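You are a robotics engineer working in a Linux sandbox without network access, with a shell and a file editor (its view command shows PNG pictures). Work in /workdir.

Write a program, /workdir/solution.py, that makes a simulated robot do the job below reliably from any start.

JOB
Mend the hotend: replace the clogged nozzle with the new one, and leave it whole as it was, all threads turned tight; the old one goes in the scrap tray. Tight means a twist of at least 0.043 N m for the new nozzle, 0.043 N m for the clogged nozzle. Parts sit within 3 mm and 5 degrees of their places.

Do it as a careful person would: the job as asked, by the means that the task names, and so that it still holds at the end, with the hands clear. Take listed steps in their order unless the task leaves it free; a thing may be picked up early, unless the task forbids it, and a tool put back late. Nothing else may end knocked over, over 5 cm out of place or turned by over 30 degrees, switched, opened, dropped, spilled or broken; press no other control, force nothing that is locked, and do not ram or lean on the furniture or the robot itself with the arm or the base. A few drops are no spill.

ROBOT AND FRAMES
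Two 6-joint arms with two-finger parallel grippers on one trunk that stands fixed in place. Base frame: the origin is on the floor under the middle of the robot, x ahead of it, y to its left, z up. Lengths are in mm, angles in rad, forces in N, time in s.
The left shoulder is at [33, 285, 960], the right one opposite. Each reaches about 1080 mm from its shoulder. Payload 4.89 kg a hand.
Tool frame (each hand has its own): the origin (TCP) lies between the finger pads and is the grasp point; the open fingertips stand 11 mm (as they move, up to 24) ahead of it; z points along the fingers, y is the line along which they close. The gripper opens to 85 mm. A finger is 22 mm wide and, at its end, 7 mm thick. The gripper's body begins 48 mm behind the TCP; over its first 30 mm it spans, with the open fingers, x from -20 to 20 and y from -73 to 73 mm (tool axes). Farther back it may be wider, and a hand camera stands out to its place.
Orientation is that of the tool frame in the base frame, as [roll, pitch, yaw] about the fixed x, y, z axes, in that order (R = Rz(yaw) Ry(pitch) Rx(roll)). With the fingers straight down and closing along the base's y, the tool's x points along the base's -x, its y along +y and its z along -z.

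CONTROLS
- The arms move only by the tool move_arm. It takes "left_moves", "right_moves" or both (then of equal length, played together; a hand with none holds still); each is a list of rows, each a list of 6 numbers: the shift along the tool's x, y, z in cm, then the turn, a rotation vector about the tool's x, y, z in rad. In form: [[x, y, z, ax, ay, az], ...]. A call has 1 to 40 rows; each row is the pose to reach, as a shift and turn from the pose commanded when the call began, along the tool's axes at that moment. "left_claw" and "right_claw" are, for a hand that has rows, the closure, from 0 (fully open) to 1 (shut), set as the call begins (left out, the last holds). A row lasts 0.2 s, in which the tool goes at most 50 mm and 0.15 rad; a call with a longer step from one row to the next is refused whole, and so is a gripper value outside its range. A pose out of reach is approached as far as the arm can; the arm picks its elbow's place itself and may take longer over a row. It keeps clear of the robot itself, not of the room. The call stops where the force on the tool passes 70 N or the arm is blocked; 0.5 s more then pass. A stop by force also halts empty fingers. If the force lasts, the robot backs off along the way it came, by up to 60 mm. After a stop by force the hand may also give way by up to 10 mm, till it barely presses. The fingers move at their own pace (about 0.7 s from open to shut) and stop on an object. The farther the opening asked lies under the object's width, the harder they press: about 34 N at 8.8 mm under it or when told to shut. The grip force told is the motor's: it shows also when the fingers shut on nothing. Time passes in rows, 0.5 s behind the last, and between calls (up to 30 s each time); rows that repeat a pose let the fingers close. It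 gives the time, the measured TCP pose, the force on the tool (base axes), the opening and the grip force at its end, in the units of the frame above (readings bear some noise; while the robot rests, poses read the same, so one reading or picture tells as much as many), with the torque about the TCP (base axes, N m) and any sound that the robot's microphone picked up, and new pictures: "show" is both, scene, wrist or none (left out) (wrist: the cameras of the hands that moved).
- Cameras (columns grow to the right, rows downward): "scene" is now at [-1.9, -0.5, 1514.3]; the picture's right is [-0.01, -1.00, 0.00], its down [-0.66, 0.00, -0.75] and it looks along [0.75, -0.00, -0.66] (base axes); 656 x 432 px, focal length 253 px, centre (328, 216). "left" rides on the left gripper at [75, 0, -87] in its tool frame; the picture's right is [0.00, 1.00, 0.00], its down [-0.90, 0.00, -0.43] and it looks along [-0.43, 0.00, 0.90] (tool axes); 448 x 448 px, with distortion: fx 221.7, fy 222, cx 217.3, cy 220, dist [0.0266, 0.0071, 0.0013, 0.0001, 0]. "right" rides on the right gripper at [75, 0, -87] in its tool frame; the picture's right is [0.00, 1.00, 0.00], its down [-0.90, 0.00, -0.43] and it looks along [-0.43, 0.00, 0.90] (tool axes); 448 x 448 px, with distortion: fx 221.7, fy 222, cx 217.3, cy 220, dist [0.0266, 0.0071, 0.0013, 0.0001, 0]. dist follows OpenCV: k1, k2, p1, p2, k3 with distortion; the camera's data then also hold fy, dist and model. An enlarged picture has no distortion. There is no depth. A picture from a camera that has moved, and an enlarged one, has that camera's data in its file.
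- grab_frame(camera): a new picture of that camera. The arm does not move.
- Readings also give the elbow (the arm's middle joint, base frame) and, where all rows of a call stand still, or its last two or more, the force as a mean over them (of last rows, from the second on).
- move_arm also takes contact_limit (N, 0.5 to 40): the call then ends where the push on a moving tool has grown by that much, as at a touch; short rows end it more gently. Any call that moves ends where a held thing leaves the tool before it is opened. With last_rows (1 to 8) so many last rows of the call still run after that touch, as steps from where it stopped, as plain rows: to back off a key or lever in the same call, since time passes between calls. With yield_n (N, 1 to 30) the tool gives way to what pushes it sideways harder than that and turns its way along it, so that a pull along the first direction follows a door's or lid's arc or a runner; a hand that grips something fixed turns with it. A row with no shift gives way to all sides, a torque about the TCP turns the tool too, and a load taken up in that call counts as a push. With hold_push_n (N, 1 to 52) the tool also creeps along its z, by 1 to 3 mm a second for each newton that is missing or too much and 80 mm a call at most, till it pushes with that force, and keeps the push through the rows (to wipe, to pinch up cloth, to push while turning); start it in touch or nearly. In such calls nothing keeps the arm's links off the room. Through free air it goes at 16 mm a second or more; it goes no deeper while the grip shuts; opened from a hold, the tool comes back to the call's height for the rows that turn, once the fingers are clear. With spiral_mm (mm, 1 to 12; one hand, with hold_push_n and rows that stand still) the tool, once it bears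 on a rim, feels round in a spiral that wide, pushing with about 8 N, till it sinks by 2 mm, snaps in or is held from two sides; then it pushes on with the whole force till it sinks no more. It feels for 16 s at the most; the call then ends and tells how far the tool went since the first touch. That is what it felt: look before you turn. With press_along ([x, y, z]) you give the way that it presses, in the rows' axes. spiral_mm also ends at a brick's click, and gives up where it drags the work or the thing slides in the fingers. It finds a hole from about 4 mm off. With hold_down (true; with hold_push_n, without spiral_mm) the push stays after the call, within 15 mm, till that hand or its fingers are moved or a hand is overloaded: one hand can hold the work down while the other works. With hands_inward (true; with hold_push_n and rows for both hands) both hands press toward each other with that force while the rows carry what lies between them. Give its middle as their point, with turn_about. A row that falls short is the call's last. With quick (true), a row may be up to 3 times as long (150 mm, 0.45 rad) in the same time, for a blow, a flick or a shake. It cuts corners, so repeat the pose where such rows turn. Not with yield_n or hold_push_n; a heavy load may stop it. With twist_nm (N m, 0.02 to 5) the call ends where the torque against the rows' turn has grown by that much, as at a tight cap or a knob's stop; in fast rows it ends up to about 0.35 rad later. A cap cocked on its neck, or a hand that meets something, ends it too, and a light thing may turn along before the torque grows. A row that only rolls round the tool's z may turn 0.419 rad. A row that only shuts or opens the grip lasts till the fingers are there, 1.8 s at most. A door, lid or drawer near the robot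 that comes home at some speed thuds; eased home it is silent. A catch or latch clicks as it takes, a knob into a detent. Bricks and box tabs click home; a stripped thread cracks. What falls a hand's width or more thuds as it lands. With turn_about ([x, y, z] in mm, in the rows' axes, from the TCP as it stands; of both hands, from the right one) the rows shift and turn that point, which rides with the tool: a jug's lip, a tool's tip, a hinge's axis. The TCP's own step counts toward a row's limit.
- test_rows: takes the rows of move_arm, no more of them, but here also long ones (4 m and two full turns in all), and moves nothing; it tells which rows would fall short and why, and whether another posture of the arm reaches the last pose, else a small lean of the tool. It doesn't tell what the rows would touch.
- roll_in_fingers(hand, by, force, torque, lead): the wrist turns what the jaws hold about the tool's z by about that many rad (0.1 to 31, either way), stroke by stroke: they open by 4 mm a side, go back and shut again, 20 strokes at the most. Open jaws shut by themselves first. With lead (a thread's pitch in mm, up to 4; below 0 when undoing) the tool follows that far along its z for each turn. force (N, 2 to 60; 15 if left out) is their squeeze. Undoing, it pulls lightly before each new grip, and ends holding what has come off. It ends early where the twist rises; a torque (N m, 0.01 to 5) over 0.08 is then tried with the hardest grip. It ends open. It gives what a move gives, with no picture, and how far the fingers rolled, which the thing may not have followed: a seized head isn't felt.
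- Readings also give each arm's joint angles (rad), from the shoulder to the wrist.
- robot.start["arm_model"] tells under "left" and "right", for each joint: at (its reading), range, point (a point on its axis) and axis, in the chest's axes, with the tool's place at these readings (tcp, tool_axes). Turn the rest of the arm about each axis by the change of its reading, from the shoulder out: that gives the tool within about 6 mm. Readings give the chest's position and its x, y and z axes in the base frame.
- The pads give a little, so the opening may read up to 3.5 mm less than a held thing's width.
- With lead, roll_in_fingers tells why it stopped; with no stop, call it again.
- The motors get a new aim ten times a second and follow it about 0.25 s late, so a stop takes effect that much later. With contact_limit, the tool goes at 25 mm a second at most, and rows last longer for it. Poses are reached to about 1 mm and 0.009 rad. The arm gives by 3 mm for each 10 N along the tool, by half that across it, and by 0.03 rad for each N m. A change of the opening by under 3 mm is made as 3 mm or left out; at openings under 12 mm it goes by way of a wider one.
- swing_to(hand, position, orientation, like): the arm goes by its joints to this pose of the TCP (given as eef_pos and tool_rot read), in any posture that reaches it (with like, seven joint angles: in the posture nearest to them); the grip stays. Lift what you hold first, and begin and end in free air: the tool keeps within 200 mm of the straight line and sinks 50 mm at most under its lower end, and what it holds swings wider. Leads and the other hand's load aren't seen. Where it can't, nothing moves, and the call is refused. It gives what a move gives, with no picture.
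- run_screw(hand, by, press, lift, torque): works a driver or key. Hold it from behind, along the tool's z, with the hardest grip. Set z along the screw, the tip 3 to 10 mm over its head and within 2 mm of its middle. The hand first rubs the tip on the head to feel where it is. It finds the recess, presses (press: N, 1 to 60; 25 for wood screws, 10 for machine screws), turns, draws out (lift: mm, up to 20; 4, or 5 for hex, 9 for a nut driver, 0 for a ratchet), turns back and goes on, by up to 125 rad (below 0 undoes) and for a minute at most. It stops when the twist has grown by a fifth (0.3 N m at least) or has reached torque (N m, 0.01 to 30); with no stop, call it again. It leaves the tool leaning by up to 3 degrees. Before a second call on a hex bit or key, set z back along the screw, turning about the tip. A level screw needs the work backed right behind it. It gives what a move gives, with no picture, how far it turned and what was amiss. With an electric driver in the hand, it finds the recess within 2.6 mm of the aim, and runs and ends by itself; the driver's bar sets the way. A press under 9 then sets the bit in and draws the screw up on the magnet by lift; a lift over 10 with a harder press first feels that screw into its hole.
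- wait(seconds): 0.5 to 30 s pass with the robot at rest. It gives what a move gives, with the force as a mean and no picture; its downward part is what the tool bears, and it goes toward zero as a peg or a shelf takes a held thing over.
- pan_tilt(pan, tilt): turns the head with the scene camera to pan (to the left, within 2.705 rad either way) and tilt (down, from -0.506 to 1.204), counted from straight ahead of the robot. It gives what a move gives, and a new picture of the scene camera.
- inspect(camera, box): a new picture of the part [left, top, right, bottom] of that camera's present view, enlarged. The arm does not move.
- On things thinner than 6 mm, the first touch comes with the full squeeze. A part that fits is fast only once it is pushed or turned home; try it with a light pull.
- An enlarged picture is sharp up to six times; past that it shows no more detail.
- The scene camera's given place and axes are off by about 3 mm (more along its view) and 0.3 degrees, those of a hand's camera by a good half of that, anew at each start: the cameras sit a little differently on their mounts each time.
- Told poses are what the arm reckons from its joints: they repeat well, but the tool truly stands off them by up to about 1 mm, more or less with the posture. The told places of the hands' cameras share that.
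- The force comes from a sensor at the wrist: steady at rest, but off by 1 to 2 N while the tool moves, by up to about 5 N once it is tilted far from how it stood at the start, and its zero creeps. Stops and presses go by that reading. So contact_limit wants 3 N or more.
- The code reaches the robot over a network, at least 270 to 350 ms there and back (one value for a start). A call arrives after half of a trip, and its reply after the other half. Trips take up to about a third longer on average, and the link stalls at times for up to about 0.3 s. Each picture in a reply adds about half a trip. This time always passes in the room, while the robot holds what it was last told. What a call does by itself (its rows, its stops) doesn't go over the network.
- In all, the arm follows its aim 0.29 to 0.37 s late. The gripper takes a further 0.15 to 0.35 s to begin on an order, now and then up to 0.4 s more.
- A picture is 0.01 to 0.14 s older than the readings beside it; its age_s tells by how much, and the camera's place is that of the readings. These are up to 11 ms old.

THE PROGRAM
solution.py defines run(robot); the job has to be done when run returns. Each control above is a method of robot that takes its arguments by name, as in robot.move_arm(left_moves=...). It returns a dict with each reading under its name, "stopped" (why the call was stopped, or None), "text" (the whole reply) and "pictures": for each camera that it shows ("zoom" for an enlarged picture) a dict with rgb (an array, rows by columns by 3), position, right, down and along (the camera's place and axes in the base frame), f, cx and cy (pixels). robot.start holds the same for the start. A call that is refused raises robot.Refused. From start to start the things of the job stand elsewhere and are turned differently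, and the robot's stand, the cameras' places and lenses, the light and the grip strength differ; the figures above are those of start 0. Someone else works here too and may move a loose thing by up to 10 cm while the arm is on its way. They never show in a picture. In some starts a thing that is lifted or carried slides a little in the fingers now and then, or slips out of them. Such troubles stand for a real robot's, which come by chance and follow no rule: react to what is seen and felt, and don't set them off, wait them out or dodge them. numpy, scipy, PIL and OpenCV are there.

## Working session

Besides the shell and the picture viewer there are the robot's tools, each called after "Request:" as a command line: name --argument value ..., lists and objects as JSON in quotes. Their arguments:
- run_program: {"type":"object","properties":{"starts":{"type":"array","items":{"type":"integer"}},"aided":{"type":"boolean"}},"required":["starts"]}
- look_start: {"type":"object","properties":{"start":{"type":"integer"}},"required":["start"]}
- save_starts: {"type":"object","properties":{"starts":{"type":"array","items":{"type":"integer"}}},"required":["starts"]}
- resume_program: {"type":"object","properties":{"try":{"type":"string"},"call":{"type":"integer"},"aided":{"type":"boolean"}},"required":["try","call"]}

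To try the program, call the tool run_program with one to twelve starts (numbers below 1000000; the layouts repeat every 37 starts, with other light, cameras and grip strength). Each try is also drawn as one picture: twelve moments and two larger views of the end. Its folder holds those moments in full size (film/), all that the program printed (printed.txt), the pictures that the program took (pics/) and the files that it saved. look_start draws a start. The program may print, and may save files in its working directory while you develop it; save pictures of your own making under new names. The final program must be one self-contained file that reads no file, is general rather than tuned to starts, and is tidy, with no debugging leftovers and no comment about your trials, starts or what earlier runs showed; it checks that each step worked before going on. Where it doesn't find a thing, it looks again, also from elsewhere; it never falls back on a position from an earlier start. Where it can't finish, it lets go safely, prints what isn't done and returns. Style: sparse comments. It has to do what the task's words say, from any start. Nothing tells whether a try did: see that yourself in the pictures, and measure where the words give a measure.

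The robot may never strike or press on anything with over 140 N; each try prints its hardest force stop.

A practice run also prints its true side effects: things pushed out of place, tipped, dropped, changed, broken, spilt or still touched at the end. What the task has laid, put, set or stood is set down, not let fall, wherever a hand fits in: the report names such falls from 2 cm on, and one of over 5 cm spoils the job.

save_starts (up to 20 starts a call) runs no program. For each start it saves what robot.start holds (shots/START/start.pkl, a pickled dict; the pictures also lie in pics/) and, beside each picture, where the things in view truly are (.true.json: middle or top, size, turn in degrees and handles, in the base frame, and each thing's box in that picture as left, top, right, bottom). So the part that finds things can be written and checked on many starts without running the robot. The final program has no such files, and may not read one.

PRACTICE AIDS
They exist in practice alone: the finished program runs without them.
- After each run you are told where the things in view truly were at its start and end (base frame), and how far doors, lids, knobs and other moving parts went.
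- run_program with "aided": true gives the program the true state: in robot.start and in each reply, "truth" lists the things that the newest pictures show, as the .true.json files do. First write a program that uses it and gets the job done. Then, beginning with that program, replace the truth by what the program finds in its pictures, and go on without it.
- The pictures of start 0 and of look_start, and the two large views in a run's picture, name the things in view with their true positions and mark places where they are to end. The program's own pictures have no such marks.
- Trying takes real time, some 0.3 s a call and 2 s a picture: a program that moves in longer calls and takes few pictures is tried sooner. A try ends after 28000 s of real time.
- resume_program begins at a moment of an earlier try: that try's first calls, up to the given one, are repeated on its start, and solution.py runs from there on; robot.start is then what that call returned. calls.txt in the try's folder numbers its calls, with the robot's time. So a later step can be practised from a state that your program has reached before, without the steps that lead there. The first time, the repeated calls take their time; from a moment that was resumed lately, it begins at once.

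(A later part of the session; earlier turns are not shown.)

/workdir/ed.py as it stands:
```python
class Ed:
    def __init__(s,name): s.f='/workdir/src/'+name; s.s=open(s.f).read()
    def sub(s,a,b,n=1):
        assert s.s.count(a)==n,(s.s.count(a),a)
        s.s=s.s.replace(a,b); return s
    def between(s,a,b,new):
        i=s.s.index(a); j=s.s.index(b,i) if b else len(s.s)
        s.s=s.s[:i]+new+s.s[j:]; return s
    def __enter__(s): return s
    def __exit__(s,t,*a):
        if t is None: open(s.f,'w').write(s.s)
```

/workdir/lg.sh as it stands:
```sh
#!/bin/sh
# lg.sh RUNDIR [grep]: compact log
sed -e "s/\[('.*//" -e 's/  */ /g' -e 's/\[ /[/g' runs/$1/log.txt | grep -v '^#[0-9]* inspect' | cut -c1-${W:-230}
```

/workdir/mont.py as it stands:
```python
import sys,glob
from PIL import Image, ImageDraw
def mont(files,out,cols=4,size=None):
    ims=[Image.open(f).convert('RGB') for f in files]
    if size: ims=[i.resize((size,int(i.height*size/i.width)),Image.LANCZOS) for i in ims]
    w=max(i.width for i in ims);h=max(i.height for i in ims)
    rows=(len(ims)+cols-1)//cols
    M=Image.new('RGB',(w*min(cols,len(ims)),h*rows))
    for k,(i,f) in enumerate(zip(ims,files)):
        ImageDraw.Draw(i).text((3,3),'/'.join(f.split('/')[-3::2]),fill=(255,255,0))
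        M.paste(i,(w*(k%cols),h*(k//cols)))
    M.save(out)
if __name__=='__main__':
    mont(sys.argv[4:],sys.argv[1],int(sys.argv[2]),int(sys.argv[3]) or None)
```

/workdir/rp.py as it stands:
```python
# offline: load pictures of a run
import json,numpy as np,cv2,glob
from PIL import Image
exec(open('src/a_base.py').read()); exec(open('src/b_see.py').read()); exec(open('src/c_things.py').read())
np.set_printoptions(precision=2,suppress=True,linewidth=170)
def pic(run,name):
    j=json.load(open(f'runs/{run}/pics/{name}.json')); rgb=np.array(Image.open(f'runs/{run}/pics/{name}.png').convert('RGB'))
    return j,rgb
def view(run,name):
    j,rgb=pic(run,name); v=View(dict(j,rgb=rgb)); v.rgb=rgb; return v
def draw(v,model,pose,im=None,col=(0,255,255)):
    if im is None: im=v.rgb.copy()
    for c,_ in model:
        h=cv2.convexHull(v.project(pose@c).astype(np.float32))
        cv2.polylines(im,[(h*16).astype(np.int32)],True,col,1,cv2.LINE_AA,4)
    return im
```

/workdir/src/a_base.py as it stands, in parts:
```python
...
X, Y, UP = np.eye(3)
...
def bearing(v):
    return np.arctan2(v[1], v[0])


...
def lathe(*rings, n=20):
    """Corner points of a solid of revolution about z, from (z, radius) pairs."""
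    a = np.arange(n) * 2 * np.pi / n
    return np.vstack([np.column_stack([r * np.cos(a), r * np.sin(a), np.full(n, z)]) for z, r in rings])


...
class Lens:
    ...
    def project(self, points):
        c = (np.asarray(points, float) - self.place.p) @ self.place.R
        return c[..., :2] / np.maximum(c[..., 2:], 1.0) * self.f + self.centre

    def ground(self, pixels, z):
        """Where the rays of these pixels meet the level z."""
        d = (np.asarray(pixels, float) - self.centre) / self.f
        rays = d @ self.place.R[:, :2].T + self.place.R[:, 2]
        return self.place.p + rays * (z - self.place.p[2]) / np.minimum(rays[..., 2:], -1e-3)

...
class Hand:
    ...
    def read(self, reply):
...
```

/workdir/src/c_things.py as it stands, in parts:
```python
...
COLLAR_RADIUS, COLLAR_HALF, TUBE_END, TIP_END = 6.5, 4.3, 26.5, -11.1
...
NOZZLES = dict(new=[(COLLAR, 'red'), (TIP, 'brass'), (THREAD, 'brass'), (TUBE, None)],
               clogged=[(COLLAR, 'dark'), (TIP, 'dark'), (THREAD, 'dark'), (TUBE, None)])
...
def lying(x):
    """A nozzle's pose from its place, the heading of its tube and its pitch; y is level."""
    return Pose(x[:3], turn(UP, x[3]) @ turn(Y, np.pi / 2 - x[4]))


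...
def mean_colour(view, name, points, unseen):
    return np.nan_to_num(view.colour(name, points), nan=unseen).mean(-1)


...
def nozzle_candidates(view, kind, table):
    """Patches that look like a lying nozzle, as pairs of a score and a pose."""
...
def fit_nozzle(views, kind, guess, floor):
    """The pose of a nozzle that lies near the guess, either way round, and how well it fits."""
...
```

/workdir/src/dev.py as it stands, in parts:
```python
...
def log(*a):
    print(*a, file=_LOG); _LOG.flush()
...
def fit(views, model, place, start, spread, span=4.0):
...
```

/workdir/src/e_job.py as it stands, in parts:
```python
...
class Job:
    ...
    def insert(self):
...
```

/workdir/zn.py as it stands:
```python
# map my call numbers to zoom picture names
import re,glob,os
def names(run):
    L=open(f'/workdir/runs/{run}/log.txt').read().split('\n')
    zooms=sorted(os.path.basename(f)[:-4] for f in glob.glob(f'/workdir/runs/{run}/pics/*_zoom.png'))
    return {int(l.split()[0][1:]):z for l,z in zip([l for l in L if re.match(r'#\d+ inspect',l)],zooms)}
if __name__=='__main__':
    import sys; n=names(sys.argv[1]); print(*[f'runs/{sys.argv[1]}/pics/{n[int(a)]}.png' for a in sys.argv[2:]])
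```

Request:
run_program --starts '[18,19,22,23,2,5]' --aided true

```text
start 18: the program ran to its end; ended at 610 s after 194 calls; force stops 0; side effects: nz new on the floor; picture: runs/025_start18/film.png
truly, at the start (base frame, mm): new nozzle middle [877.0, 9.0, 746.0], turned -95.0 degrees; silicone sock middle [823.0, -152.0, 811.0], turned -90.0 degrees; scrap top [908.0, -330.0, 744.0], turned -77.0 degrees; bearing pack middle [783.0, -402.0, 748.0], turned -6.0 degrees; brown mailer left front ear middle [704.0, -574.0, 741.0], turned to -0.0 degrees (shut 90.0, open 0.0); brown mailer left inner wall middle [784.0, -500.0, 741.0], turned to 0.0 degrees (shut 90.0, open 0.0)
truly, at the end (base frame, mm): new nozzle middle [588.0, -231.0, 15.0], turned 13.0 degrees; silicone sock middle [724.0, -268.0, 750.0], turned -90.0 degrees; clogged nozzle middle [915.0, -325.0, 750.0], turned -65.0 degrees; scrap top [908.0, -330.0, 744.0], turned -77.0 degrees; brown mailer left front ear middle [704.0, -574.0, 741.0], turned to -0.0 degrees (shut 90.0, open 0.0); brown mailer front wall middle [703.0, -682.0, 741.0], turned to 0.0 degrees (shut 90.0, open 0.0); brown mailer left outer wall middle [784.0, -564.0, 741.0], turned to -0.0 degrees (shut 90.0, open 0.0); brown mailer left wall top middle [784.0, -532.0, 741.0], turned to 0.0 degrees (shut 90.0, open 0.0); brown mailer left inner wall middle [784.0, -500.0, 741.0], turned to 0.0 degrees (shut 90.0, open 0.0); brown mailer right front ear middle [704.0, -790.0, 741.0], turned to -0.0 degrees (shut 90.0, open 0.0); brown mailer middle [784.0, -682.0, 741.0], turned -90.0 degrees; bearing pack middle [783.0, -402.0, 748.0], turned -6.0 degrees
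truly, parts that move: brown mailer left front ear turns from 90 (shut) to 0 (open) degrees: -0 at the start, -0 to -0 on the way, -0 at the end; brown mailer left inner wall turns from 90 (shut) to 0 (open) degrees: 0 at the start, 0 to 0 on the way, 0 at the end; brown mailer front wall turns from 90 (shut) to 0 (open) degrees: 0 at the start, 0 to 0 on the way, 0 at the end; brown mailer left outer wall turns from 90 (shut) to 0 (open) degrees: -0 at the start, -0 to -0 on the way, -0 at the end; brown mailer left wall top turns from 90 (shut) to 0 (open) degrees: 0 at the start, 0 to 0 on the way, 0 at the end; brown mailer right front ear turns from 90 (shut) to 0 (open) degrees: -0 at the start, -0 to -0 on the way, -0 at the end; brown mailer left back ear turns from 90 (shut) to 0 (open) degrees: 0 at the start, 0 to 0 on the way, 0 at the end; brown mailer left lid wing turns from 90 (shut) to 0 (open) degrees: 0 at the start, 0 to 0 on the way, 0 at the end
take_sock_off: the right arm stopped: INJECTED
remove_clogged: the right arm stopped: INJECTED
fit_new: the right arm stopped: INJECTED
fit_new: the new nozzle is not in the block
fit_new: the new nozzle is not to be found
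fit_new: the new nozzle is not to be found
fit_new: the new nozzle is not to be found
fit_new: the new nozzle is not to be found
Not done: screw the new nozzle in tight; put the sock back on

start 19: the program ran to its end; ended at 883 s after 243 calls; force stops 0; side effects: none; picture: runs/025_start19/film.png
truly, at the start (base frame, mm): new nozzle middle [840.0, 36.0, 746.0], turned -156.0 degrees; silicone sock middle [773.0, -152.0, 811.0], turned -90.0 degrees; scrap top [839.0, -300.0, 744.0], turned -108.0 degrees; bearing pack middle [733.0, -402.0, 748.0], turned -6.0 degrees; brown mailer left front ear middle [654.0, -574.0, 741.0], turned to -0.0 degrees (shut 90.0, open 0.0); brown mailer left inner wall middle [734.0, -500.0, 741.0], turned to 0.0 degrees (shut 90.0, open 0.0); brown mailer left wall top middle [734.0, -532.0, 741.0], turned to 0.0 degrees (shut 90.0, open 0.0); brown mailer left outer wall middle [734.0, -564.0, 741.0], turned to -0.0 degrees (shut 90.0, open 0.0)
truly, at the end (base frame, mm): new nozzle middle [773.0, -152.0, 807.0], turned -93.0 degrees; silicone sock middle [773.0, -152.0, 811.0], turned -90.0 degrees; scrap top [839.0, -300.0, 744.0], turned -108.0 degrees; brown mailer left front ear middle [654.0, -574.0, 741.0], turned to -0.0 degrees (shut 90.0, open 0.0); brown mailer front wall middle [653.0, -682.0, 741.0], turned to 0.0 degrees (shut 90.0, open 0.0); brown mailer left outer wall middle [734.0, -564.0, 741.0], turned to -0.0 degrees (shut 90.0, open 0.0); brown mailer left wall top middle [734.0, -532.0, 741.0], turned to 0.0 degrees (shut 90.0, open 0.0); brown mailer left inner wall middle [734.0, -500.0, 741.0], turned to 0.0 degrees (shut 90.0, open 0.0); brown mailer middle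 [734.0, -682.0, 741.0], turned -90.0 degrees; brown mailer right front ear middle [654.0, -790.0, 741.0], turned to -0.0 degrees (shut 90.0, open 0.0); bearing pack middle [733.0, -402.0, 748.0], turned -6.0 degrees; brown mailer left back ear middle [814.0, -574.0, 741.0], turned to 0.0 degrees (shut 90.0, open 0.0); brown mailer right outer wall middle [734.0, -800.0, 741.0], turned to -0.0 degrees (shut 90.0, open 0.0)
truly, parts that move: brown mailer left front ear turns from 90 (shut) to 0 (open) degrees: -0 at the start, -0 to -0 on the way, -0 at the end; brown mailer left inner wall turns from 90 (shut) to 0 (open) degrees: 0 at the start, 0 to 0 on the way, 0 at the end; brown mailer left wall top turns from 90 (shut) to 0 (open) degrees: 0 at the start, 0 to 0 on the way, 0 at the end; brown mailer left outer wall turns from 90 (shut) to 0 (open) degrees: -0 at the start, -0 to -0 on the way, -0 at the end; brown mailer front wall turns from 90 (shut) to 0 (open) degrees: 0 at the start, 0 to 0 on the way, 0 at the end; brown mailer right front ear turns from 90 (shut) to 0 (open) degrees: -0 at the start, -0 to -0 on the way, -0 at the end; brown mailer left back ear turns from 90 (shut) to 0 (open) degrees: 0 at the start, 0 to 0 on the way, 0 at the end; brown mailer right outer wall turns from 90 (shut) to 0 (open) degrees: -0 at the start, -0 to -0 on the way, -0 at the end
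take_sock_off: the right arm stopped: INJECTED
take_sock_off: the right arm stopped: stopped in row 9 (right hand): the held thing left the tool; the commanded pose is now the measured one
remove_clogged: the right arm stopped: INJECTED
fit_new: the right arm stopped: INJECTED
put_sock_on: the right arm stopped: INJECTED
The hotend is mended.

start 22: the program ran to its end; ended at 1160 s after 347 calls; force stops 0; side effects: none; picture: runs/025_start22/film.png
truly, at the start (base frame, mm): new nozzle middle [737.0, -126.0, 746.0], turned -9.0 degrees; silicone sock middle [823.0, -152.0, 811.0], turned -90.0 degrees; scrap top [902.0, -237.0, 744.0], turned 60.0 degrees; bearing pack middle [783.0, -402.0, 748.0], turned -6.0 degrees; brown mailer left inner wall middle [784.0, -500.0, 741.0], turned to 0.0 degrees (shut 90.0, open 0.0); brown mailer left front ear middle [704.0, -574.0, 741.0], turned to -0.0 degrees (shut 90.0, open 0.0); brown mailer left wall top middle [784.0, -532.0, 741.0], turned to 0.0 degrees (shut 90.0, open 0.0)
truly, at the end (base frame, mm): new nozzle middle [737.0, -126.0, 746.0], turned -9.0 degrees; silicone sock middle [722.0, -267.0, 752.0], turned 60.0 degrees; scrap top [902.0, -237.0, 744.0], turned 60.0 degrees; brown mailer left front ear middle [704.0, -574.0, 741.0], turned to -0.0 degrees (shut 90.0, open 0.0); brown mailer front wall middle [703.0, -682.0, 741.0], turned to 0.0 degrees (shut 90.0, open 0.0); brown mailer left outer wall middle [784.0, -564.0, 741.0], turned to -0.0 degrees (shut 90.0, open 0.0); brown mailer left wall top middle [784.0, -532.0, 741.0], turned to 0.0 degrees (shut 90.0, open 0.0); brown mailer left inner wall middle [784.0, -500.0, 741.0], turned to 0.0 degrees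 (shut 90.0, open 0.0); brown mailer right front ear middle [704.0, -790.0, 741.0], turned to -0.0 degrees (shut 90.0, open 0.0); brown mailer middle [784.0, -682.0, 741.0], turned -90.0 degrees; bearing pack middle [783.0, -402.0, 748.0], turned -6.0 degrees
truly, parts that move: brown mailer left inner wall turns from 90 (shut) to 0 (open) degrees: 0 at the start, 0 to 0 on the way, 0 at the end; brown mailer left front ear turns from 90 (shut) to 0 (open) degrees: -0 at the start, -0 to -0 on the way, -0 at the end; brown mailer left wall top turns from 90 (shut) to 0 (open) degrees: 0 at the start, 0 to 0 on the way, 0 at the end; brown mailer front wall turns from 90 (shut) to 0 (open) degrees: 0 at the start, 0 to 0 on the way, 0 at the end; brown mailer left outer wall turns from 90 (shut) to 0 (open) degrees: -0 at the start, -0 to -0 on the way, -0 at the end; brown mailer right front ear turns from 90 (shut) to 0 (open) degrees: -0 at the start, -0 to -0 on the way, -0 at the end; brown mailer left back ear turns from 90 (shut) to 0 (open) degrees: 0 at the start, 0 to 0 on the way, 0 at the end; brown mailer left lid wing turns from 90 (shut) to 0 (open) degrees: 0 at the start, 0 to 0 on the way, 0 at the end
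take_sock_off: the right arm stopped: INJECTED
remove_clogged: the right arm stopped: INJECTED
remove_clogged: the clogged nozzle is not to be found
remove_clogged: the clogged nozzle is not to be found
remove_clogged: the clogged nozzle is not to be found
remove_clogged: the clogged nozzle is not to be found
remove_clogged: the clogged nozzle is not to be found
Not done: unscrew the clogged nozzle and lay it in the scrap tray; screw the new nozzle in tight; put the sock back on

start 23: the program ran to its end; ended at 805 s after 223 calls; force stops 0; side effects: none; picture: runs/025_start23/film.png
truly, at the start (base frame, mm): new nozzle middle [682.0, 16.0, 746.0], turned -65.0 degrees; silicone sock middle [823.0, -52.0, 811.0], turned -90.0 degrees; clogged nozzle middle [823.0, -52.0, 807.0], turned -90.0 degrees; scrap top [937.0, -241.0, 744.0], turned -65.0 degrees; brown mailer left front ear middle [704.0, -474.0, 741.0], turned to -0.0 degrees (shut 90.0, open 0.0); brown mailer left inner wall middle [784.0, -400.0, 741.0], turned to 0.0 degrees (shut 90.0, open 0.0); brown mailer left wall top middle [784.0, -432.0, 741.0], turned to 0.0 degrees (shut 90.0, open 0.0); bearing pack middle [783.0, -302.0, 748.0], turned -6.0 degrees; brown mailer left outer wall middle [784.0, -464.0, 741.0], turned to -0.0 degrees (shut 90.0, open 0.0); brown mailer front wall middle [703.0, -582.0, 741.0], turned to 0.0 degrees (shut 90.0, open 0.0); brown mailer left back ear middle [864.0, -474.0, 741.0], turned to 0.0 degrees (shut 90.0, open 0.0); brown mailer middle [784.0, -582.0, 741.0], turned -90.0 degrees; brown mailer back wall middle [866.0, -582.0, 741.0], turned to -0.0 degrees (shut 90.0, open 0.0); brown mailer left lid wing middle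 [946.0, -484.0, 741.0], turned to 0.0 degrees (shut 90.0, open 0.0); brown mailer right front ear middle [704.0, -690.0, 741.0], turned to -0.0 degrees (shut 90.0, open 0.0); scrap tray middle [937.0, -241.0, 751.0], turned -65.0 degrees
truly, at the end (base frame, mm): new nozzle middle [823.0, -52.0, 807.0], turned 19.0 degrees; silicone sock middle [823.0, -52.0, 811.0], turned -90.0 degrees; scrap top [937.0, -241.0, 744.0], turned -65.0 degrees; brown mailer front wall middle [703.0, -582.0, 741.0], turned to 0.0 degrees (shut 90.0, open 0.0); brown mailer left front ear middle [704.0, -474.0, 741.0], turned to -0.0 degrees (shut 90.0, open 0.0); brown mailer right front ear middle [704.0, -690.0, 741.0], turned to -0.0 degrees (shut 90.0, open 0.0); brown mailer middle [784.0, -582.0, 741.0], turned -90.0 degrees; brown mailer left outer wall middle [784.0, -464.0, 741.0], turned to -0.0 degrees (shut 90.0, open 0.0); brown mailer right outer wall middle [784.0, -700.0, 741.0], turned to -0.0 degrees (shut 90.0, open 0.0); brown mailer left wall top middle [784.0, -432.0, 741.0], turned to 0.0 degrees (shut 90.0, open 0.0); brown mailer right wall top middle [784.0, -732.0, 741.0], turned to 0.0 degrees (shut 90.0, open 0.0); brown mailer left inner wall middle [784.0, -400.0, 741.0], turned to 0.0 degrees (shut 90.0, open 0.0)
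truly, parts that move: brown mailer left front ear turns from 90 (shut) to 0 (open) degrees: -0 at the start, -0 to -0 on the way, -0 at the end; brown mailer left inner wall turns from 90 (shut) to 0 (open) degrees: 0 at the start, 0 to 0 on the way, 0 at the end; brown mailer left wall top turns from 90 (shut) to 0 (open) degrees: 0 at the start, 0 to 0 on the way, 0 at the end; brown mailer left outer wall turns from 90 (shut) to 0 (open) degrees: -0 at the start, -0 to -0 on the way, -0 at the end; brown mailer front wall turns from 90 (shut) to 0 (open) degrees: 0 at the start, 0 to 0 on the way, 0 at the end; brown mailer left back ear turns from 90 (shut) to 0 (open) degrees: 0 at the start, 0 to 0 on the way, 0 at the end; brown mailer back wall turns from 90 (shut) to 0 (open) degrees: -0 at the start, -0 to -0 on the way, -0 at the end; brown mailer left lid wing turns from 90 (shut) to 0 (open) degrees: 0 at the start, 0 to 0 on the way, 0 at the end
take_sock_off: the right arm stopped: INJECTED
remove_clogged: the right arm stopped: INJECTED
fit_new: the right arm stopped: INJECTED
fit_new: the new nozzle is not in the block
put_sock_on: row 1 steps farther than a row can; nothing moved
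The hotend is mended.

start 2: the program ran to its end; ended at 677 s after 166 calls; force stops 0; side effects: nz old was dropped, not set down; picture: runs/025_start2/film.png
truly, at the start (base frame, mm): new nozzle middle [900.0, 158.0, 746.0], turned 111.0 degrees; silicone sock middle [823.0, -52.0, 811.0], turned -90.0 degrees; scrap top [906.0, -3.0, 744.0], turned 103.0 degrees; bearing pack middle [783.0, -302.0, 748.0], turned -6.0 degrees; brown mailer left inner wall middle [784.0, -400.0, 741.0], turned to 0.0 degrees (shut 90.0, open 0.0); brown mailer left wall top middle [784.0, -432.0, 741.0], turned to 0.0 degrees (shut 90.0, open 0.0); brown mailer left front ear middle [704.0, -474.0, 741.0], turned to -0.0 degrees (shut 90.0, open 0.0); brown mailer left outer wall middle [784.0, -464.0, 741.0], turned to -0.0 degrees (shut 90.0, open 0.0)
truly, at the end (base frame, mm): new nozzle middle [823.0, -52.0, 807.0], turned -133.0 degrees; silicone sock middle [823.0, -52.0, 811.0], turned -90.0 degrees; scrap top [906.0, -3.0, 744.0], turned 103.0 degrees; brown mailer front wall middle [703.0, -582.0, 741.0], turned to 0.0 degrees (shut 90.0, open 0.0); brown mailer left front ear middle [704.0, -474.0, 741.0], turned to -0.0 degrees (shut 90.0, open 0.0); brown mailer right front ear middle [704.0, -690.0, 741.0], turned to -0.0 degrees (shut 90.0, open 0.0); brown mailer middle [784.0, -582.0, 741.0], turned -90.0 degrees; brown mailer left outer wall middle [784.0, -464.0, 741.0], turned to -0.0 degrees (shut 90.0, open 0.0); brown mailer right outer wall middle [784.0, -700.0, 741.0], turned to -0.0 degrees (shut 90.0, open 0.0); brown mailer left wall top middle [784.0, -432.0, 741.0], turned to 0.0 degrees (shut 90.0, open 0.0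); brown mailer right wall top middle [784.0, -732.0, 741.0], turned to 0.0 degrees (shut 90.0, open 0.0); brown mailer left inner wall middle [784.0, -400.0, 741.0], turned to 0.0 degrees (shut 90.0, open 0.0)
truly, parts that move: brown mailer left inner wall turns from 90 (shut) to 0 (open) degrees: 0 at the start, 0 to 0 on the way, 0 at the end; brown mailer left wall top turns from 90 (shut) to 0 (open) degrees: 0 at the start, 0 to 0 on the way, 0 at the end; brown mailer left front ear turns from 90 (shut) to 0 (open) degrees: -0 at the start, -0 to -0 on the way, -0 at the end; brown mailer left outer wall turns from 90 (shut) to 0 (open) degrees: -0 at the start, -0 to -0 on the way, -0 at the end; brown mailer front wall turns from 90 (shut) to 0 (open) degrees: 0 at the start, 0 to 0 on the way, 0 at the end; brown mailer right front ear turns from 90 (shut) to 0 (open) degrees: -0 at the start, -0 to -0 on the way, -0 at the end; brown mailer right outer wall turns from 90 (shut) to 0 (open) degrees: -0 at the start, -0 to -0 on the way, -0 at the end; brown mailer right wall top turns from 90 (shut) to 0 (open) degrees: 0 at the start, 0 to 0 on the way, 0 at the end
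take_sock_off: the right arm stopped: INJECTED
remove_clogged: the right arm stopped: INJECTED
fit_new: the right arm stopped: INJECTED
put_sock_on: the right arm stopped: INJECTED
The hotend is mended.

start 5: the program ran to its end; ended at 820 s after 259 calls; force stops 0; side effects: nz old was dropped, not set down; picture: runs/025_start5/film.png
truly, at the start (base frame, mm): new nozzle middle [762.0, -163.0, 746.0], turned -14.0 degrees; silicone sock middle [773.0, -52.0, 811.0], turned -90.0 degrees; scrap top [894.0, -82.0, 744.0], turned 93.0 degrees; brown mailer left front ear middle [654.0, -474.0, 741.0], turned to -0.0 degrees (shut 90.0, open 0.0); brown mailer left inner wall middle [734.0, -400.0, 741.0], turned to 0.0 degrees (shut 90.0, open 0.0); bearing pack middle [733.0, -302.0, 748.0], turned -6.0 degrees; brown mailer left wall top middle [734.0, -432.0, 741.0], turned to 0.0 degrees (shut 90.0, open 0.0); brown mailer left outer wall middle [734.0, -464.0, 741.0], turned to -0.0 degrees (shut 90.0, open 0.0); brown mailer front wall middle [653.0, -582.0, 741.0], turned to 0.0 degrees (shut 90.0, open 0.0); brown mailer middle [734.0, -582.0, 741.0], turned -90.0 degrees; brown mailer left back ear middle [814.0, -474.0, 741.0], turned to 0.0 degrees (shut 90.0, open 0.0); brown mailer back wall middle [816.0, -582.0, 741.0], turned to -0.0 degrees (shut 90.0, open 0.0); brown mailer right front ear middle [654.0, -690.0, 741.0], turned to -0.0 degrees (shut 90.0, open 0.0); brown mailer left lid wing middle [896.0, -484.0, 741.0], turned to 0.0 degrees (shut 90.0, open 0.0)
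truly, at the end (base frame, mm): new nozzle middle [762.0, -163.0, 746.0], turned -14.0 degrees; silicone sock middle [652.0, -83.0, 750.0], turned -90.0 degrees; clogged nozzle middle [811.0, -101.0, 756.0], turned 11.0 degrees; scrap top [894.0, -82.0, 744.0], turned 93.0 degrees; brown mailer front wall middle [653.0, -582.0, 741.0], turned to 0.0 degrees (shut 90.0, open 0.0); brown mailer left front ear middle [654.0, -474.0, 741.0], turned to -0.0 degrees (shut 90.0, open 0.0); brown mailer right front ear middle [654.0, -690.0, 741.0], turned to -0.0 degrees (shut 90.0, open 0.0); brown mailer middle [734.0, -582.0, 741.0], turned -90.0 degrees; brown mailer left outer wall middle [734.0, -464.0, 741.0], turned to -0.0 degrees (shut 90.0, open 0.0); brown mailer right outer wall middle [734.0, -700.0, 741.0], turned to -0.0 degrees (shut 90.0, open 0.0); brown mailer left wall top middle [734.0, -432.0, 741.0], turned to 0.0 degrees (shut 90.0, open 0.0); brown mailer right wall top middle [734.0, -732.0, 741.0], turned to 0.0 degrees (shut 90.0, open 0.0); brown mailer left inner wall middle [734.0, -400.0, 741.0], turned to 0.0 degrees (shut 90.0, open 0.0); brown mailer right inner wall middle [734.0, -764.0, 741.0], turned to 0.0 degrees (shut 90.0, open 0.0); brown mailer back wall middle [816.0, -582.0, 741.0], turned to -0.0 degrees (shut 90.0, open 0.0); brown mailer left back ear middle [814.0, -474.0, 741.0], turned to 0.0 degrees (shut 90.0, open 0.0)
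truly, parts that move: brown mailer left front ear turns from 90 (shut) to 0 (open) degrees: -0 at the start, -0 to -0 on the way, -0 at the end; brown mailer left inner wall turns from 90 (shut) to 0 (open) degrees: 0 at the start, 0 to 0 on the way, 0 at the end; brown mailer left wall top turns from 90 (shut) to 0 (open) degrees: 0 at the start, 0 to 0 on the way, 0 at the end; brown mailer left outer wall turns from 90 (shut) to 0 (open) degrees: -0 at the start, -0 to -0 on the way, -0 at the end; brown mailer front wall turns from 90 (shut) to 0 (open) degrees: 0 at the start, 0 to 0 on the way, 0 at the end; brown mailer left back ear turns from 90 (shut) to 0 (open) degrees: 0 at the start, 0 to 0 on the way, 0 at the end; brown mailer back wall turns from 90 (shut) to 0 (open) degrees: -0 at the start, -0 to -0 on the way, -0 at the end; brown mailer right front ear turns from 90 (shut) to 0 (open) degrees: -0 at the start, -0 to -0 on the way, -0 at the end
take_sock_off: the right arm stopped: INJECTED
remove_clogged: the right arm stopped: INJECTED
remove_clogged: the clogged nozzle is not to be found
remove_clogged: the clogged nozzle is not to be found
remove_clogged: the clogged nozzle is not to be found
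remove_clogged: the clogged nozzle is not to be found
remove_clogged: the clogged nozzle is not to be found
Not done: unscrew the clogged nozzle and lay it in the scrap tray; screw the new nozzle in tight; put the sock back on
```

```bash
cd /workdir; for s in 5 22; do grep -o "('clogge', [^)]*)" runs/025_start$s/log.txt | uniq -c | tail -4; W=150 ./lg.sh 025_start$s | grep -A14 "FAULT carry<lay"; done; grep -n "inspect" runs/025_start5/log.txt | grep clogge | tail -3 | cut -c1-200;  grep -n "inspect" runs/025_start22/log.txt | grep clogge | tail -3 | cut -c1-200; W=170 ./lg.sh 025_start23 | grep -A6 "FAULT travel<push"
```

```text
      8 ('clogge', [773.0, -52.0, 807.0])
     70 ('clogge', [811.0, -101.0, 756.0])
!! FAULT carry<lay_in_tray [846.3 -70.1 890. ]
#51 244 R carry<lay_in_tray<remove_clogged [854. -74.2 889.7] F [0.2 1. 0.4] tz -0.04 o 32.4 0.1 
#52 246 R carry<lay_in_tray<remove_clogged [853.8 -73.7 890. ] F [0.2 1. 0.5] tz -0.05 o 0.0 24.3 
!! TROUBLE ('the right arm stopped: INJECTED',) carry<lay_in_tray<remove_clogged<attempt
#53 wait recover<attempt 
#54 252 R face<sightings<spot_nozzle [837.6 -93.3 933.9] F [0.8 0. 1. ] tz 0.02 o 60.4 0.1 
#56 256 R face<spot_nozzle<remove_clogged [801. -124. 855.1] F [0.7 0. 1.2] tz 0.04 o 60.4 0.0 
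#58 261 R face<spot_nozzle<remove_clogged [768.9 60.4 853.6] F [0.7 -0.6 1.4] tz 0.03 o 60.4 0.0 
#60 268 R travel<park<survey [478.3 -569.4 1020.6] F [0.4 0.9 0.4] tz 0.0 o 60.4 0.0 
#61 grab_frame scene scene_views<survey<sightings 
#63 274 L face<overview<survey [752.8 81.6 977.2] F [-1.4 0.9 0.8] tz 0.01 o 85.2 0.0 
#65 279 L travel<park<survey [479.5 449.8 1019.9] F [-0.3 0.4 0.7] tz 0.01 o 85.2 0.1 
#66 284 R face<overview<survey [770.5 -176. 983.7] F [0.2 0.7 0.4] tz -0.03 o 60.4 0.1 
 fit find_tray<chart [62, 64, 67] [894.5 -82. 740. ] moved [-0.8 2.5 0. ] turn 2.6 share 0.96
#68 291 R face<spot_nozzle<remove_clogged [787.9 -90.1 854.3] F [0. 1.7 -0.4] tz -0.07 o 60.4 0.0 
      9 ('clogge', [823.0, -152.0, 807.0])
     60 ('clogge', [864.0, -192.0, 759.0])
!! FAULT carry<lay_in_tray [863.2 -194.8 889.6]
#59 280 R carry<lay_in_tray<remove_clogged [868.3 -203.2 890. ] F [-0.6 1. -0.5] tz -0.02 o 32.3 0.0 ['heard: thud'] 
#60 282 R carry<lay_in_tray<remove_clogged [868.3 -203.2 889.9] F [-0.5 1.4 -0.3] tz -0.02 o 0.0 25.9 
!! TROUBLE ('the right arm stopped: INJECTED',) carry<lay_in_tray<remove_clogged<attempt
#61 wait recover<attempt 
#62 289 R face<sightings<spot_nozzle [846.1 -224.2 933.7] F [0.5 0.2 -0.4] tz 0.03 o 60.2 0.1 
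#64 293 R face<spot_nozzle<remove_clogged [850.3 -215.7 854. ] F [-0.3 0.6 0.6] tz -0.01 o 60.2 0.1 
#66 299 R travel<park<hand_for [479.5 -569. 1019. ] F [0. 1.1 0.1] tz 0.0 o 60.2 0.1 
#67 308 L face<spot_nozzle<remove_clogged [1011.7 -80.7 848.8] F [-0.4 -0.3 0.5] tz 0.06 o 85.1 0.0 
 fit nozzle_near<spot_nozzle [68] [1096.8 -155.2 746.1] moved [-1.6 -0.3 0. ] turn 1.4 share 0.63
 fit nozzle_near<spot_nozzle [68] [1096.8 -155.2 746.1] moved [-0. 0. 0.] turn 1.0 share 0.63
#69 318 L travel<park<hand_for [480.5 451.5 1020. ] F [0.2 0.3 0.2] tz 0.01 o 85.1 0.2 
#70 grab_frame scene scene_views<survey<sightings 
#72 325 L face<overview<survey [809.4 -15.9 974.8] F [0. -0.3 1. ] tz 0.03 o 85.1 0.0 
#74 330 L travel<park<survey [479.6 448.9 1020.7] F [1. 0.3 0. ] tz 0.0 o 85.1 0.1 
283:#253 inspect right sightings<spot_nozzle<remove_clogged [('new no', [762.0, -163.0, 746.0]), ('silico', [652.0, -83.0, 750.0]), ('clogge', [811.0, -101.0, 756.0]), ('scrap ', [894.0, -82.0, 751.0]
285:#255 inspect right nozzle_near<spot_nozzle<remove_clogged [('new no', [762.0, -163.0, 746.0]), ('silico', [652.0, -83.0, 750.0]), ('clogge', [811.0, -101.0, 756.0]), ('scrap ', [894.0, -82.0, 751.
287:#257 inspect right nozzle_near<spot_nozzle<remove_clogged [('new no', [762.0, -163.0, 746.0]), ('silico', [652.0, -83.0, 750.0]), ('scrap ', [894.0, -82.0, 751.0])] 
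402:#341 inspect right sightings<spot_nozzle<remove_clogged [('new no', [737.0, -126.0, 746.0]), ('silico', [722.0, -267.0, 752.0]), ('clogge', [864.0, -192.0, 759.0]), ('scrap ', [902.0, -237.0, 751.
404:#343 inspect right nozzle_near<spot_nozzle<remove_clogged [('new no', [737.0, -126.0, 746.0]), ('silico', [722.0, -267.0, 752.0]), ('clogge', [864.0, -192.0, 759.0]), ('scrap ', [902.0, -237.0, 75
406:#345 inspect right nozzle_near<spot_nozzle<remove_clogged [('new no', [737.0, -126.0, 746.0]), ('silico', [722.0, -267.0, 752.0]), ('scrap ', [902.0, -237.0, 751.0])] 
!! FAULT travel<push_sock_on [771.1 -66.2 889.5]
#189 wait recover<attempt 
#190 716 R face<spot_sock<lift_sock [768.4 -67.2 818.7] F [-0.3 0.1 0.8] tz -0.01 o 59.5 0.0 
#192 721 R face<sightings<spot_sock [749.9 -93.3 933.4] F [0.2 1. 0.2] tz -0.01 o 59.5 0.0 
#194 726 R travel<park<survey [479.2 -569.9 1019.7] F [0.3 0.1 0. ] tz -0.02 o 59.5 0.0 
#195 grab_frame scene scene_views<survey<sightings 
#197 732 L face<overview<survey [799.8 80.2 975.7] F [1. 0.2 0.8] tz -0.03 o 85.0 0.1 
```

```bash
cd /workdir; python3 mont.py /tmp/m.png 3 400 $(python3 zn.py 025_start5 55 57) $(python3 zn.py 025_start22 63 65 68) $(python3 zn.py 023_start18 110); W=170 ./lg.sh 025_start23 | grep -A30 "FAULT travel<push" | tail -22 | grep -v "^ fit fit"
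```

```text
 fit find_tray<chart [196, 198, 201] [937.5 -240.9 738.7] moved [-1. 2.4 -0. ] turn 0.6 share 0.74
#202 748 R face<spot_sock<lift_sock [651.8 -190.8 818. ] F [0.8 -1. 0.8] tz 0.0 o 59.5 0.1 
 fit hole_seen<spot_sock [203] [676. -208.1 748.9] moved [-0.2 0.1 0.1] turn 0.0 share 1.0
#204 751 R travel<lift_sock<put_sock_on [676. -208.5 807.3] F [-0.9 0.4 -0.2] tz -0.03 o 44.8 0.0 
#205 754 R approach<lift_sock<put_sock_on [676.2 -208.3 764.7] F [0.2 -0.2 -0.2] tz -0.01 o 44.8 0.1 
#206 756 R grip<lift_sock<put_sock_on [676.2 -208.4 764.7] F [-0.2 -0.3 0.5] tz -0.01 o 21.7 3.4 
```

View /tmp/m.png

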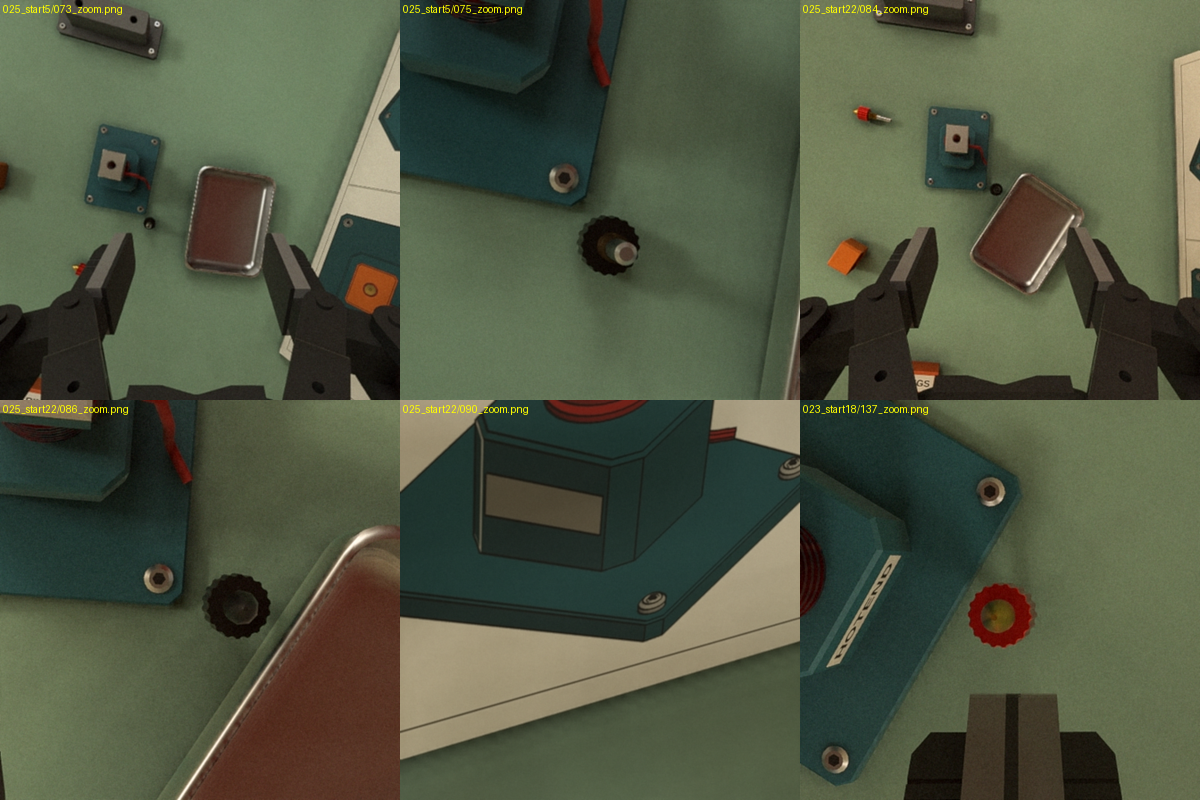

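```bash
cd /workdir; W=250 ./lg.sh 025_start23 | grep -B3 -A1 "FAULT travel<push" | grep -v "^ fit fit"; echo; for r in runs/02[1245]_*; do grep "fit nozzle_near" $r/log.txt | awk '{k=$2" "$3; s[k]=$NF>s[k]?$NF:s[k]} END{for(k in s) print s[k]}'; done | sort -n | head -24 | tr '\n' ' '
```

```text
#185 704 R grip<lift_sock<put_sock_on [703.4 -84.1 765.2] F [-0.1 0.1 1. ] tz -0.02 o 20.3 5.1 
#186 706 R shift<lift_sock<put_sock_on [702.8 -84.4 800.9] F [-0.4 0.2 -0.5] tz -0.02 o 20.3 5.2 
#187 709 R travel<push_sock_on<put_sock_on [771.1 -66.2 889.5] F [-0.1 -0.3 -0.1] tz 0.0 o 18.9 0.0 ['heard: thud', 'stopped in row 9 (right hand): the held thing left the tool; the commanded pose is now the measured one'] 
!! FAULT travel<push_sock_on [771.1 -66.2 889.5]
#189 wait recover<attempt 

0.6 0.61 0.61 0.61 0.61 0.62 0.63 0.63 0.63 0.64 0.65 0.65 0.69 0.69 0.7 0.7 0.7 0.73 0.75 0.79 0.8 0.81 0.81 0.82 
```

```bash
cd /workdir; W=200 ./lg.sh 025_start23 | grep -B9 "^#185 " | grep -v "^ fit fit"; grep -n "^ *18[5-7]\b" runs/025_start23/calls.txt | cut -c1-200; W=220 ./lg.sh 025_start19 | grep -B6 -A1 "held thing left" | grep -v "^ fit fit" | head -12; for r in runs/02[1245]_*; do grep "fit nozzle_near" $r/log.txt | awk -v r=$r '{k=$2" "$3; if($NF>s[k]){s[k]=$NF;l[k]=$0}} END{for(k in s) if (s[k]<0.8) print r,l[k]}'; done | sed 's/  */ /g; s/moved.*share//; s/runs.//; s/fit nozzle_near//' | sort -k7 | cut -c1-100
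```

```text
#178 682 R touch<lower<set_down [709.9 -96. 773.8] F [-0.6 1.7 0.2] tz 0.04 o 21.7 3.4 ['TOUCH'] 
#179 684 R let_go<set_down<put_sock_aside [709.9 -95.9 773.8] F [-0.4 1.7 0.2] tz 0.05 o 45.5 0.1 
#180 687 R shift<set_down<put_sock_aside [709.5 -95.9 819.4] F [-0.7 1.9 -0.2] tz 0.0 o 45.5 0.2 
#181 692 R face<spot_sock<lift_sock [677.3 -69.3 822.4] F [0.1 -1.5 0.3] tz 0.06 o 60.5 0.1 
 fit hole_seen<spot_sock [182] [703. -84. 749.] moved [-0.1 -0.1 0.1] turn 0.0 share 1.0
#183 698 R travel<lift_sock<put_sock_on [703.3 -83.2 806.9] F [0. -0.4 0. ] tz -0.01 o 45.5 0.0 
#184 702 R approach<lift_sock<put_sock_on [703.4 -84.1 764.9] F [-0.5 0. -0.1] tz -0.01 o 45.5 0.1 
#185 704 R grip<lift_sock<put_sock_on [703.4 -84.1 765.2] F [-0.1 0.1 1. ] tz -0.02 o 20.3 5.1 
185:185 703.6 s move_arm
186:186 706.5 s move_arm
187:187 709.1 s move_arm
#42 104 R travel<lift_sock<take_sock_off [622.4 -211.5 850.5] F [-1.9 -1.7 1.4] tz 0.25 o 45.6 0.1 
#43 106 R travel<lift_sock<take_sock_off [627.1 -204.4 808.2] F [-1.9 -1.7 1.3] tz 0.28 o 45.6 0.1 
#44 110 R approach<lift_sock<take_sock_off [628.5 -203.6 765.7] F [-1.6 -1.7 2.2] tz 0.26 o 45.6 0.0 
#45 111 R settle<approach<lift_sock [627.4 -204.2 765.7] F [-2.3 -1.6 1.6] tz 0.33 o 45.6 0.0 
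#46 113 R grip<lift_sock<take_sock_off [627.4 -204.1 765.9] F [-2.3 -1.4 1.5] tz 0.34 o 20.7 4.2 
#47 116 R shift<lift_sock<take_sock_off [627.3 -203.3 802.4] F [-2.5 -0.9 1.1] tz 0.37 o 20.7 4.1 
#48 119 R carry<put_sock_aside<take_sock_off [638. -230.6 849.8] F [-1.5 -1. 0.8] tz 0.17 o 20.7 0.1 ['stopped in row 9 (right hand): the held thing left the tool; the commanded pose is now the measured one'] 
!! TROUBLE ('the right arm stopped: stopped in row 9 (right hand): the held thing left the tool; the commanded pose is now the measured one',) carry<put_sock_aside<take_sock_off<attempt
#49 wait recover<attempt 
025_start22 <spot_nozzle [324] [787. -25.9 746.2]  0.6
025_start22 <spot_nozzle [137] [1107.3 -109.7 746.1]  0.61
025_start22 <spot_nozzle [82] [790. -26. 746.1]  0.61
025_start5 <spot_nozzle [200] [740.1 73.7 746.5]  0.61
025_start22 <spot_nozzle [68] [1096.8 -155.2 746.1]  0.63
025_start22 <spot_nozzle [308] [396.4 -78. 746.1]  0.64
025_start22 <spot_nozzle [173] [466.1 -94.7 746.2]  0.7
025_start23 <pinch [69] [ 865.5 -119.2 745.6]  0.69
025_start23 <pinch [63] [ 865.5 -119.4 745.6]  0.73
025_start22 <spot_nozzle [197] [ 595.9 -176.8 746. ]  0.7
025_start22 <spot_nozzle [297] [ 618.3 -162. 746. ]  0.7
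025_start22 <spot_nozzle [304] [ 624.5 -121. 746.1]  0.61
025_start22 <spot_nozzle [203] [ 604.8 -135.6 746.1]  0.65
025_start22 <spot_nozzle [223] [ 595.9 -177.7 746.1]  0.65
025_start22 <spot_nozzle [259] [ 592.9 -129.5 746.2]  0.62
025_start22 <spot_nozzle [195] [ 579.7 -152.3 746.2]  0.63
025_start22 <spot_nozzle [253] [ 618.7 -163.4 746.2]  0.63
025_start18 <pinch [67] [ 974.8 -269.5 746.9]  0.69
025_start18 <spot_nozzle [63] [ 974.9 -268.8 746.9]  0.75
025_start19 <spot_nozzle [111] [ 838.7 -299.8 750.4]  0.79
```

```bash
cd /workdir; python3 - <<'E'
from ed import Ed
with Ed('c_things.py') as e:
    e.between("def fit_nozzle","def resting_sock",'''def fit_nozzle(view, kind, guess, floor):
    """The pose of a nozzle near the guess, lying either way round or standing on an end, and how well it fits."""
    way, fits = bearing(guess.R[:, 2]), []
    for height, angles, spread in ((COLLAR_RADIUS, (way, 0), (0.3, 0.06)), (COLLAR_RADIUS, (way + np.pi, 0), (0.3, 0.06)),
                                   (TUBE_END, (0, -1.56), (1e-4, 1e-4)), (8, (0, 1.56), (1e-4, 1e-4))):
        point = view.ground(view.project(guess.p), floor + height)
        x, share = fit([view], NOZZLES[kind], lying, [*point, *angles], [5, 5, 0.7, *spread])
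        fits.append((lying(x), share))
    return fits if TEST else max(fits, key=second)


''')
E
cat > /tmp/t.py <<'E'
import os; os.chdir('/workdir'); import sys; sys.path.insert(0,'.')
exec(open('rp.py').read()); import zn,re
TEST=True
from multiprocessing import Pool
def job(run):
    N=zn.names(run); best={}; out=[]
    for l in open(f'runs/{run}/log.txt'):
        m=re.match(r'\s+fit nozzle_near<(\w+) \[(\d+)\] \[([^\]]*)\].*share (.*)',l)
        if m and float(m[4])>best.get(m[2],(0,))[0]: best[m[2]]=(float(m[4]),np.array(m[3].split(),float),m[1])
    extra={'025_start5':{'57':(0,np.array([811,-101,748.]),'STAND')},'025_start22':{'65':(0,np.array([864,-192,766.]),'STAND')},'023_start18':{'110':(0,np.array([778,-168,766.]),'STAND')}}
    best.update(extra.get(run,{}))
    for n,(s,p,who) in best.items():
        v=view(run,N[int(n)]); res=[]
        for kind in ('new','clogged'):
            c=[q for q in nozzle_candidates(v,kind,p[2]-6.5) if np.linalg.norm(q[1].p-p)<10]
            g=max(c,key=first)[1] if c else lying([*p,0,0])
            f=fit_nozzle(v,kind,g,p[2]-6.5 if who!='STAND' else 740)
            pose=max(f,key=second)[0]
            ring=pose.p*[1,1,0]+UP*(p[2]-6.5 if who!='STAND' else 740)+lathe((0,18))
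            res.append((max(k for _,k in f),kind,max(f[0][1],f[1][1]),f[2][1],f[3][1],mean_colour(v,'table',ring,.5)+mean_colour(v,'teal',ring,0),max([q[0] for q in c],default=0)))
        r=max(res); out.append((run,n,who,s,p.round(),*r[1:]))
    return out
runs=sorted(os.path.basename(d) for d in glob.glob('runs/02[2345]_*'))
with Pool(2) as P: res=sum(P.map(job,runs),[])
print(len(res))
for r in res:
    if r[6]-max(r[7:9])<0.2 or r[6]<0.8 or r[9]<0.7 : print(r[0],r[1],r[2][:5],r[4],r[5][:3],np.array(r[6:]))
E
python3 /tmp/t.py
```

```text
143
022_start1 57 spot_ [ 933. -305.  752.] clo [0.92 0.5  0.46 0.   2.1 ]
022_start13 51 spot_ [930.  72. 750.] clo [0.88 0.39 0.55 0.   2.1 ]
022_start16 72 spot_ [ 858. -187.  752.] clo [0.93 0.37 0.5  0.   2.1 ]
022_start17 50 spot_ [885.  14. 750.] clo [0.95 0.38 0.49 0.   2.1 ]
022_start27 51 spot_ [ 920. -148.  751.] clo [0.85 0.44 0.33 0.   2.1 ]
022_start6 51 spot_ [ 834. -161.  751.] clo [0.92 0.5  0.4  0.   2.1 ]
023_start18 77 spot_ [ 909. -316.  751.] clo [0.88 0.44 0.52 0.   2.1 ]
023_start18 110 STAND [ 778. -168.  766.] new [0.39 0.67 0.91 1.   0.  ]
023_start19 81 spot_ [ 829. -279.  750.] clo [0.93 0.33 0.5  0.   2.1 ]
023_start23 69 spot_ [934. -79. 746.] clo [0.75 0.36 0.28 0.98 1.97]
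023_start23 73 pinch [933. -79. 745.] clo [0.69 0.33 0.51 0.95 1.88]
023_start23 89 spot_ [ 938. -241.  750.] clo [0.86 0.42 0.46 0.   2.1 ]
024_start24 49 spot_ [ 893. -222.  751.] clo [0.91 0.34 0.51 0.   2.1 ]
024_start25 48 spot_ [ 889. -254.  751.] clo [0.94 0.27 0.52 0.   2.1 ]
024_start26 48 spot_ [884.  64. 751.] clo [0.93 0.36 0.59 0.   2.1 ]
024_start28 48 spot_ [912. -96. 751.] clo [0.81 0.52 0.38 0.   2.06]
024_start30 48 spot_ [ 895. -112.  751.] clo [0.95 0.29 0.5  0.   2.1 ]
024_start31 48 spot_ [ 904. -171.  750.] clo [0.98 0.29 0.48 0.   2.1 ]
024_start32 48 spot_ [917. -46. 751.] clo [0.95 0.37 0.51 0.   2.08]
024_start33 48 spot_ [ 911. -198.  751.] clo [0.93 0.32 0.53 0.   2.1 ]
024_start34 49 spot_ [ 879. -108.  751.] clo [0.98 0.46 0.49 0.   2.1 ]
024_start34 53 pinch [ 685. -134.  747.] new [0.93 0.38 0.83 0.95 2.1 ]
024_start35 62 spot_ [886. -48. 750.] clo [0.95 0.41 0.58 0.   2.1 ]
025_start18 63 spot_ [ 975. -269.  747.] clo [0.76 0.44 0.38 0.95 1.84]
025_start18 67 pinch [ 975. -270.  747.] clo [0.71 0.41 0.39 0.95 1.96]
025_start18 81 spot_ [ 908. -330.  751.] clo [0.88 0.48 0.5  0.   2.1 ]
025_start19 111 spot_ [ 839. -300.  750.] clo [0.79 0.43 0.38 0.   2.1 ]
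025_start2 59 spot_ [931.   1. 750.] clo [0.39 0.35 0.38 0.15 1.85]
025_start22 68 spot_ [1097. -155.  746.] clo [0.63 0.21 0.31 0.6  1.22]
025_start22 82 spot_ [790. -26. 746.] clo [0.6  0.19 0.17 0.4  1.58]
025_start22 137 spot_ [1107. -110.  746.] clo [0.19 0.15 0.36 0.2  1.2 ]
025_start22 173 spot_ [466. -95. 746.] clo [0.7  0.7  0.44 0.17 1.51]
025_start22 195 spot_ [ 580. -152.  746.] clo [0.64 0.36 0.32 0.19 1.67]
025_start22 197 spot_ [ 596. -177.  746.] clo [0.67 0.37 0.29 0.2  1.48]
025_start22 203 spot_ [ 605. -136.  746.] clo [0.63 0.6  0.64 0.23 1.43]
025_start22 223 spot_ [ 596. -178.  746.] clo [0.65 0.46 0.42 0.2  1.39]
025_start22 253 spot_ [ 619. -163.  746.] clo [0.62 0.33 0.55 0.26 1.79]
025_start22 259 spot_ [ 593. -130.  746.] clo [0.53 0.41 0.43 0.2  1.56]
025_start22 297 spot_ [ 618. -162.  746.] clo [0.69 0.43 0.57 0.25 1.76]
025_start22 304 spot_ [ 624. -121.  746.] clo [0.62 0.58 0.55 0.3  1.44]
025_start22 308 spot_ [396. -78. 746.] clo [0.53 0.49 0.42 0.2  1.51]
025_start22 324 spot_ [787. -26. 746.] clo [0.6  0.21 0.19 0.43 1.62]
025_start22 65 STAND [ 864. -192.  766.] clo [0.43 1.   0.56 0.92 1.69]
025_start23 63 pinch [ 866. -119.  746.] clo [0.66 0.25 0.54 0.95 2.02]
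025_start23 69 pinch [ 866. -119.  746.] clo [0.69 0.25 0.63 0.95 2.01]
025_start23 83 spot_ [ 939. -242.  749.] clo [0.85 0.51 0.45 0.   2.1 ]
025_start5 200 spot_ [740.  74. 746.] clo [0.59 0.19 0.22 0.47 1.55]
025_start5 57 STAND [ 811. -101.  748.] clo [0.52 0.57 0.99 0.93 1.63]
```

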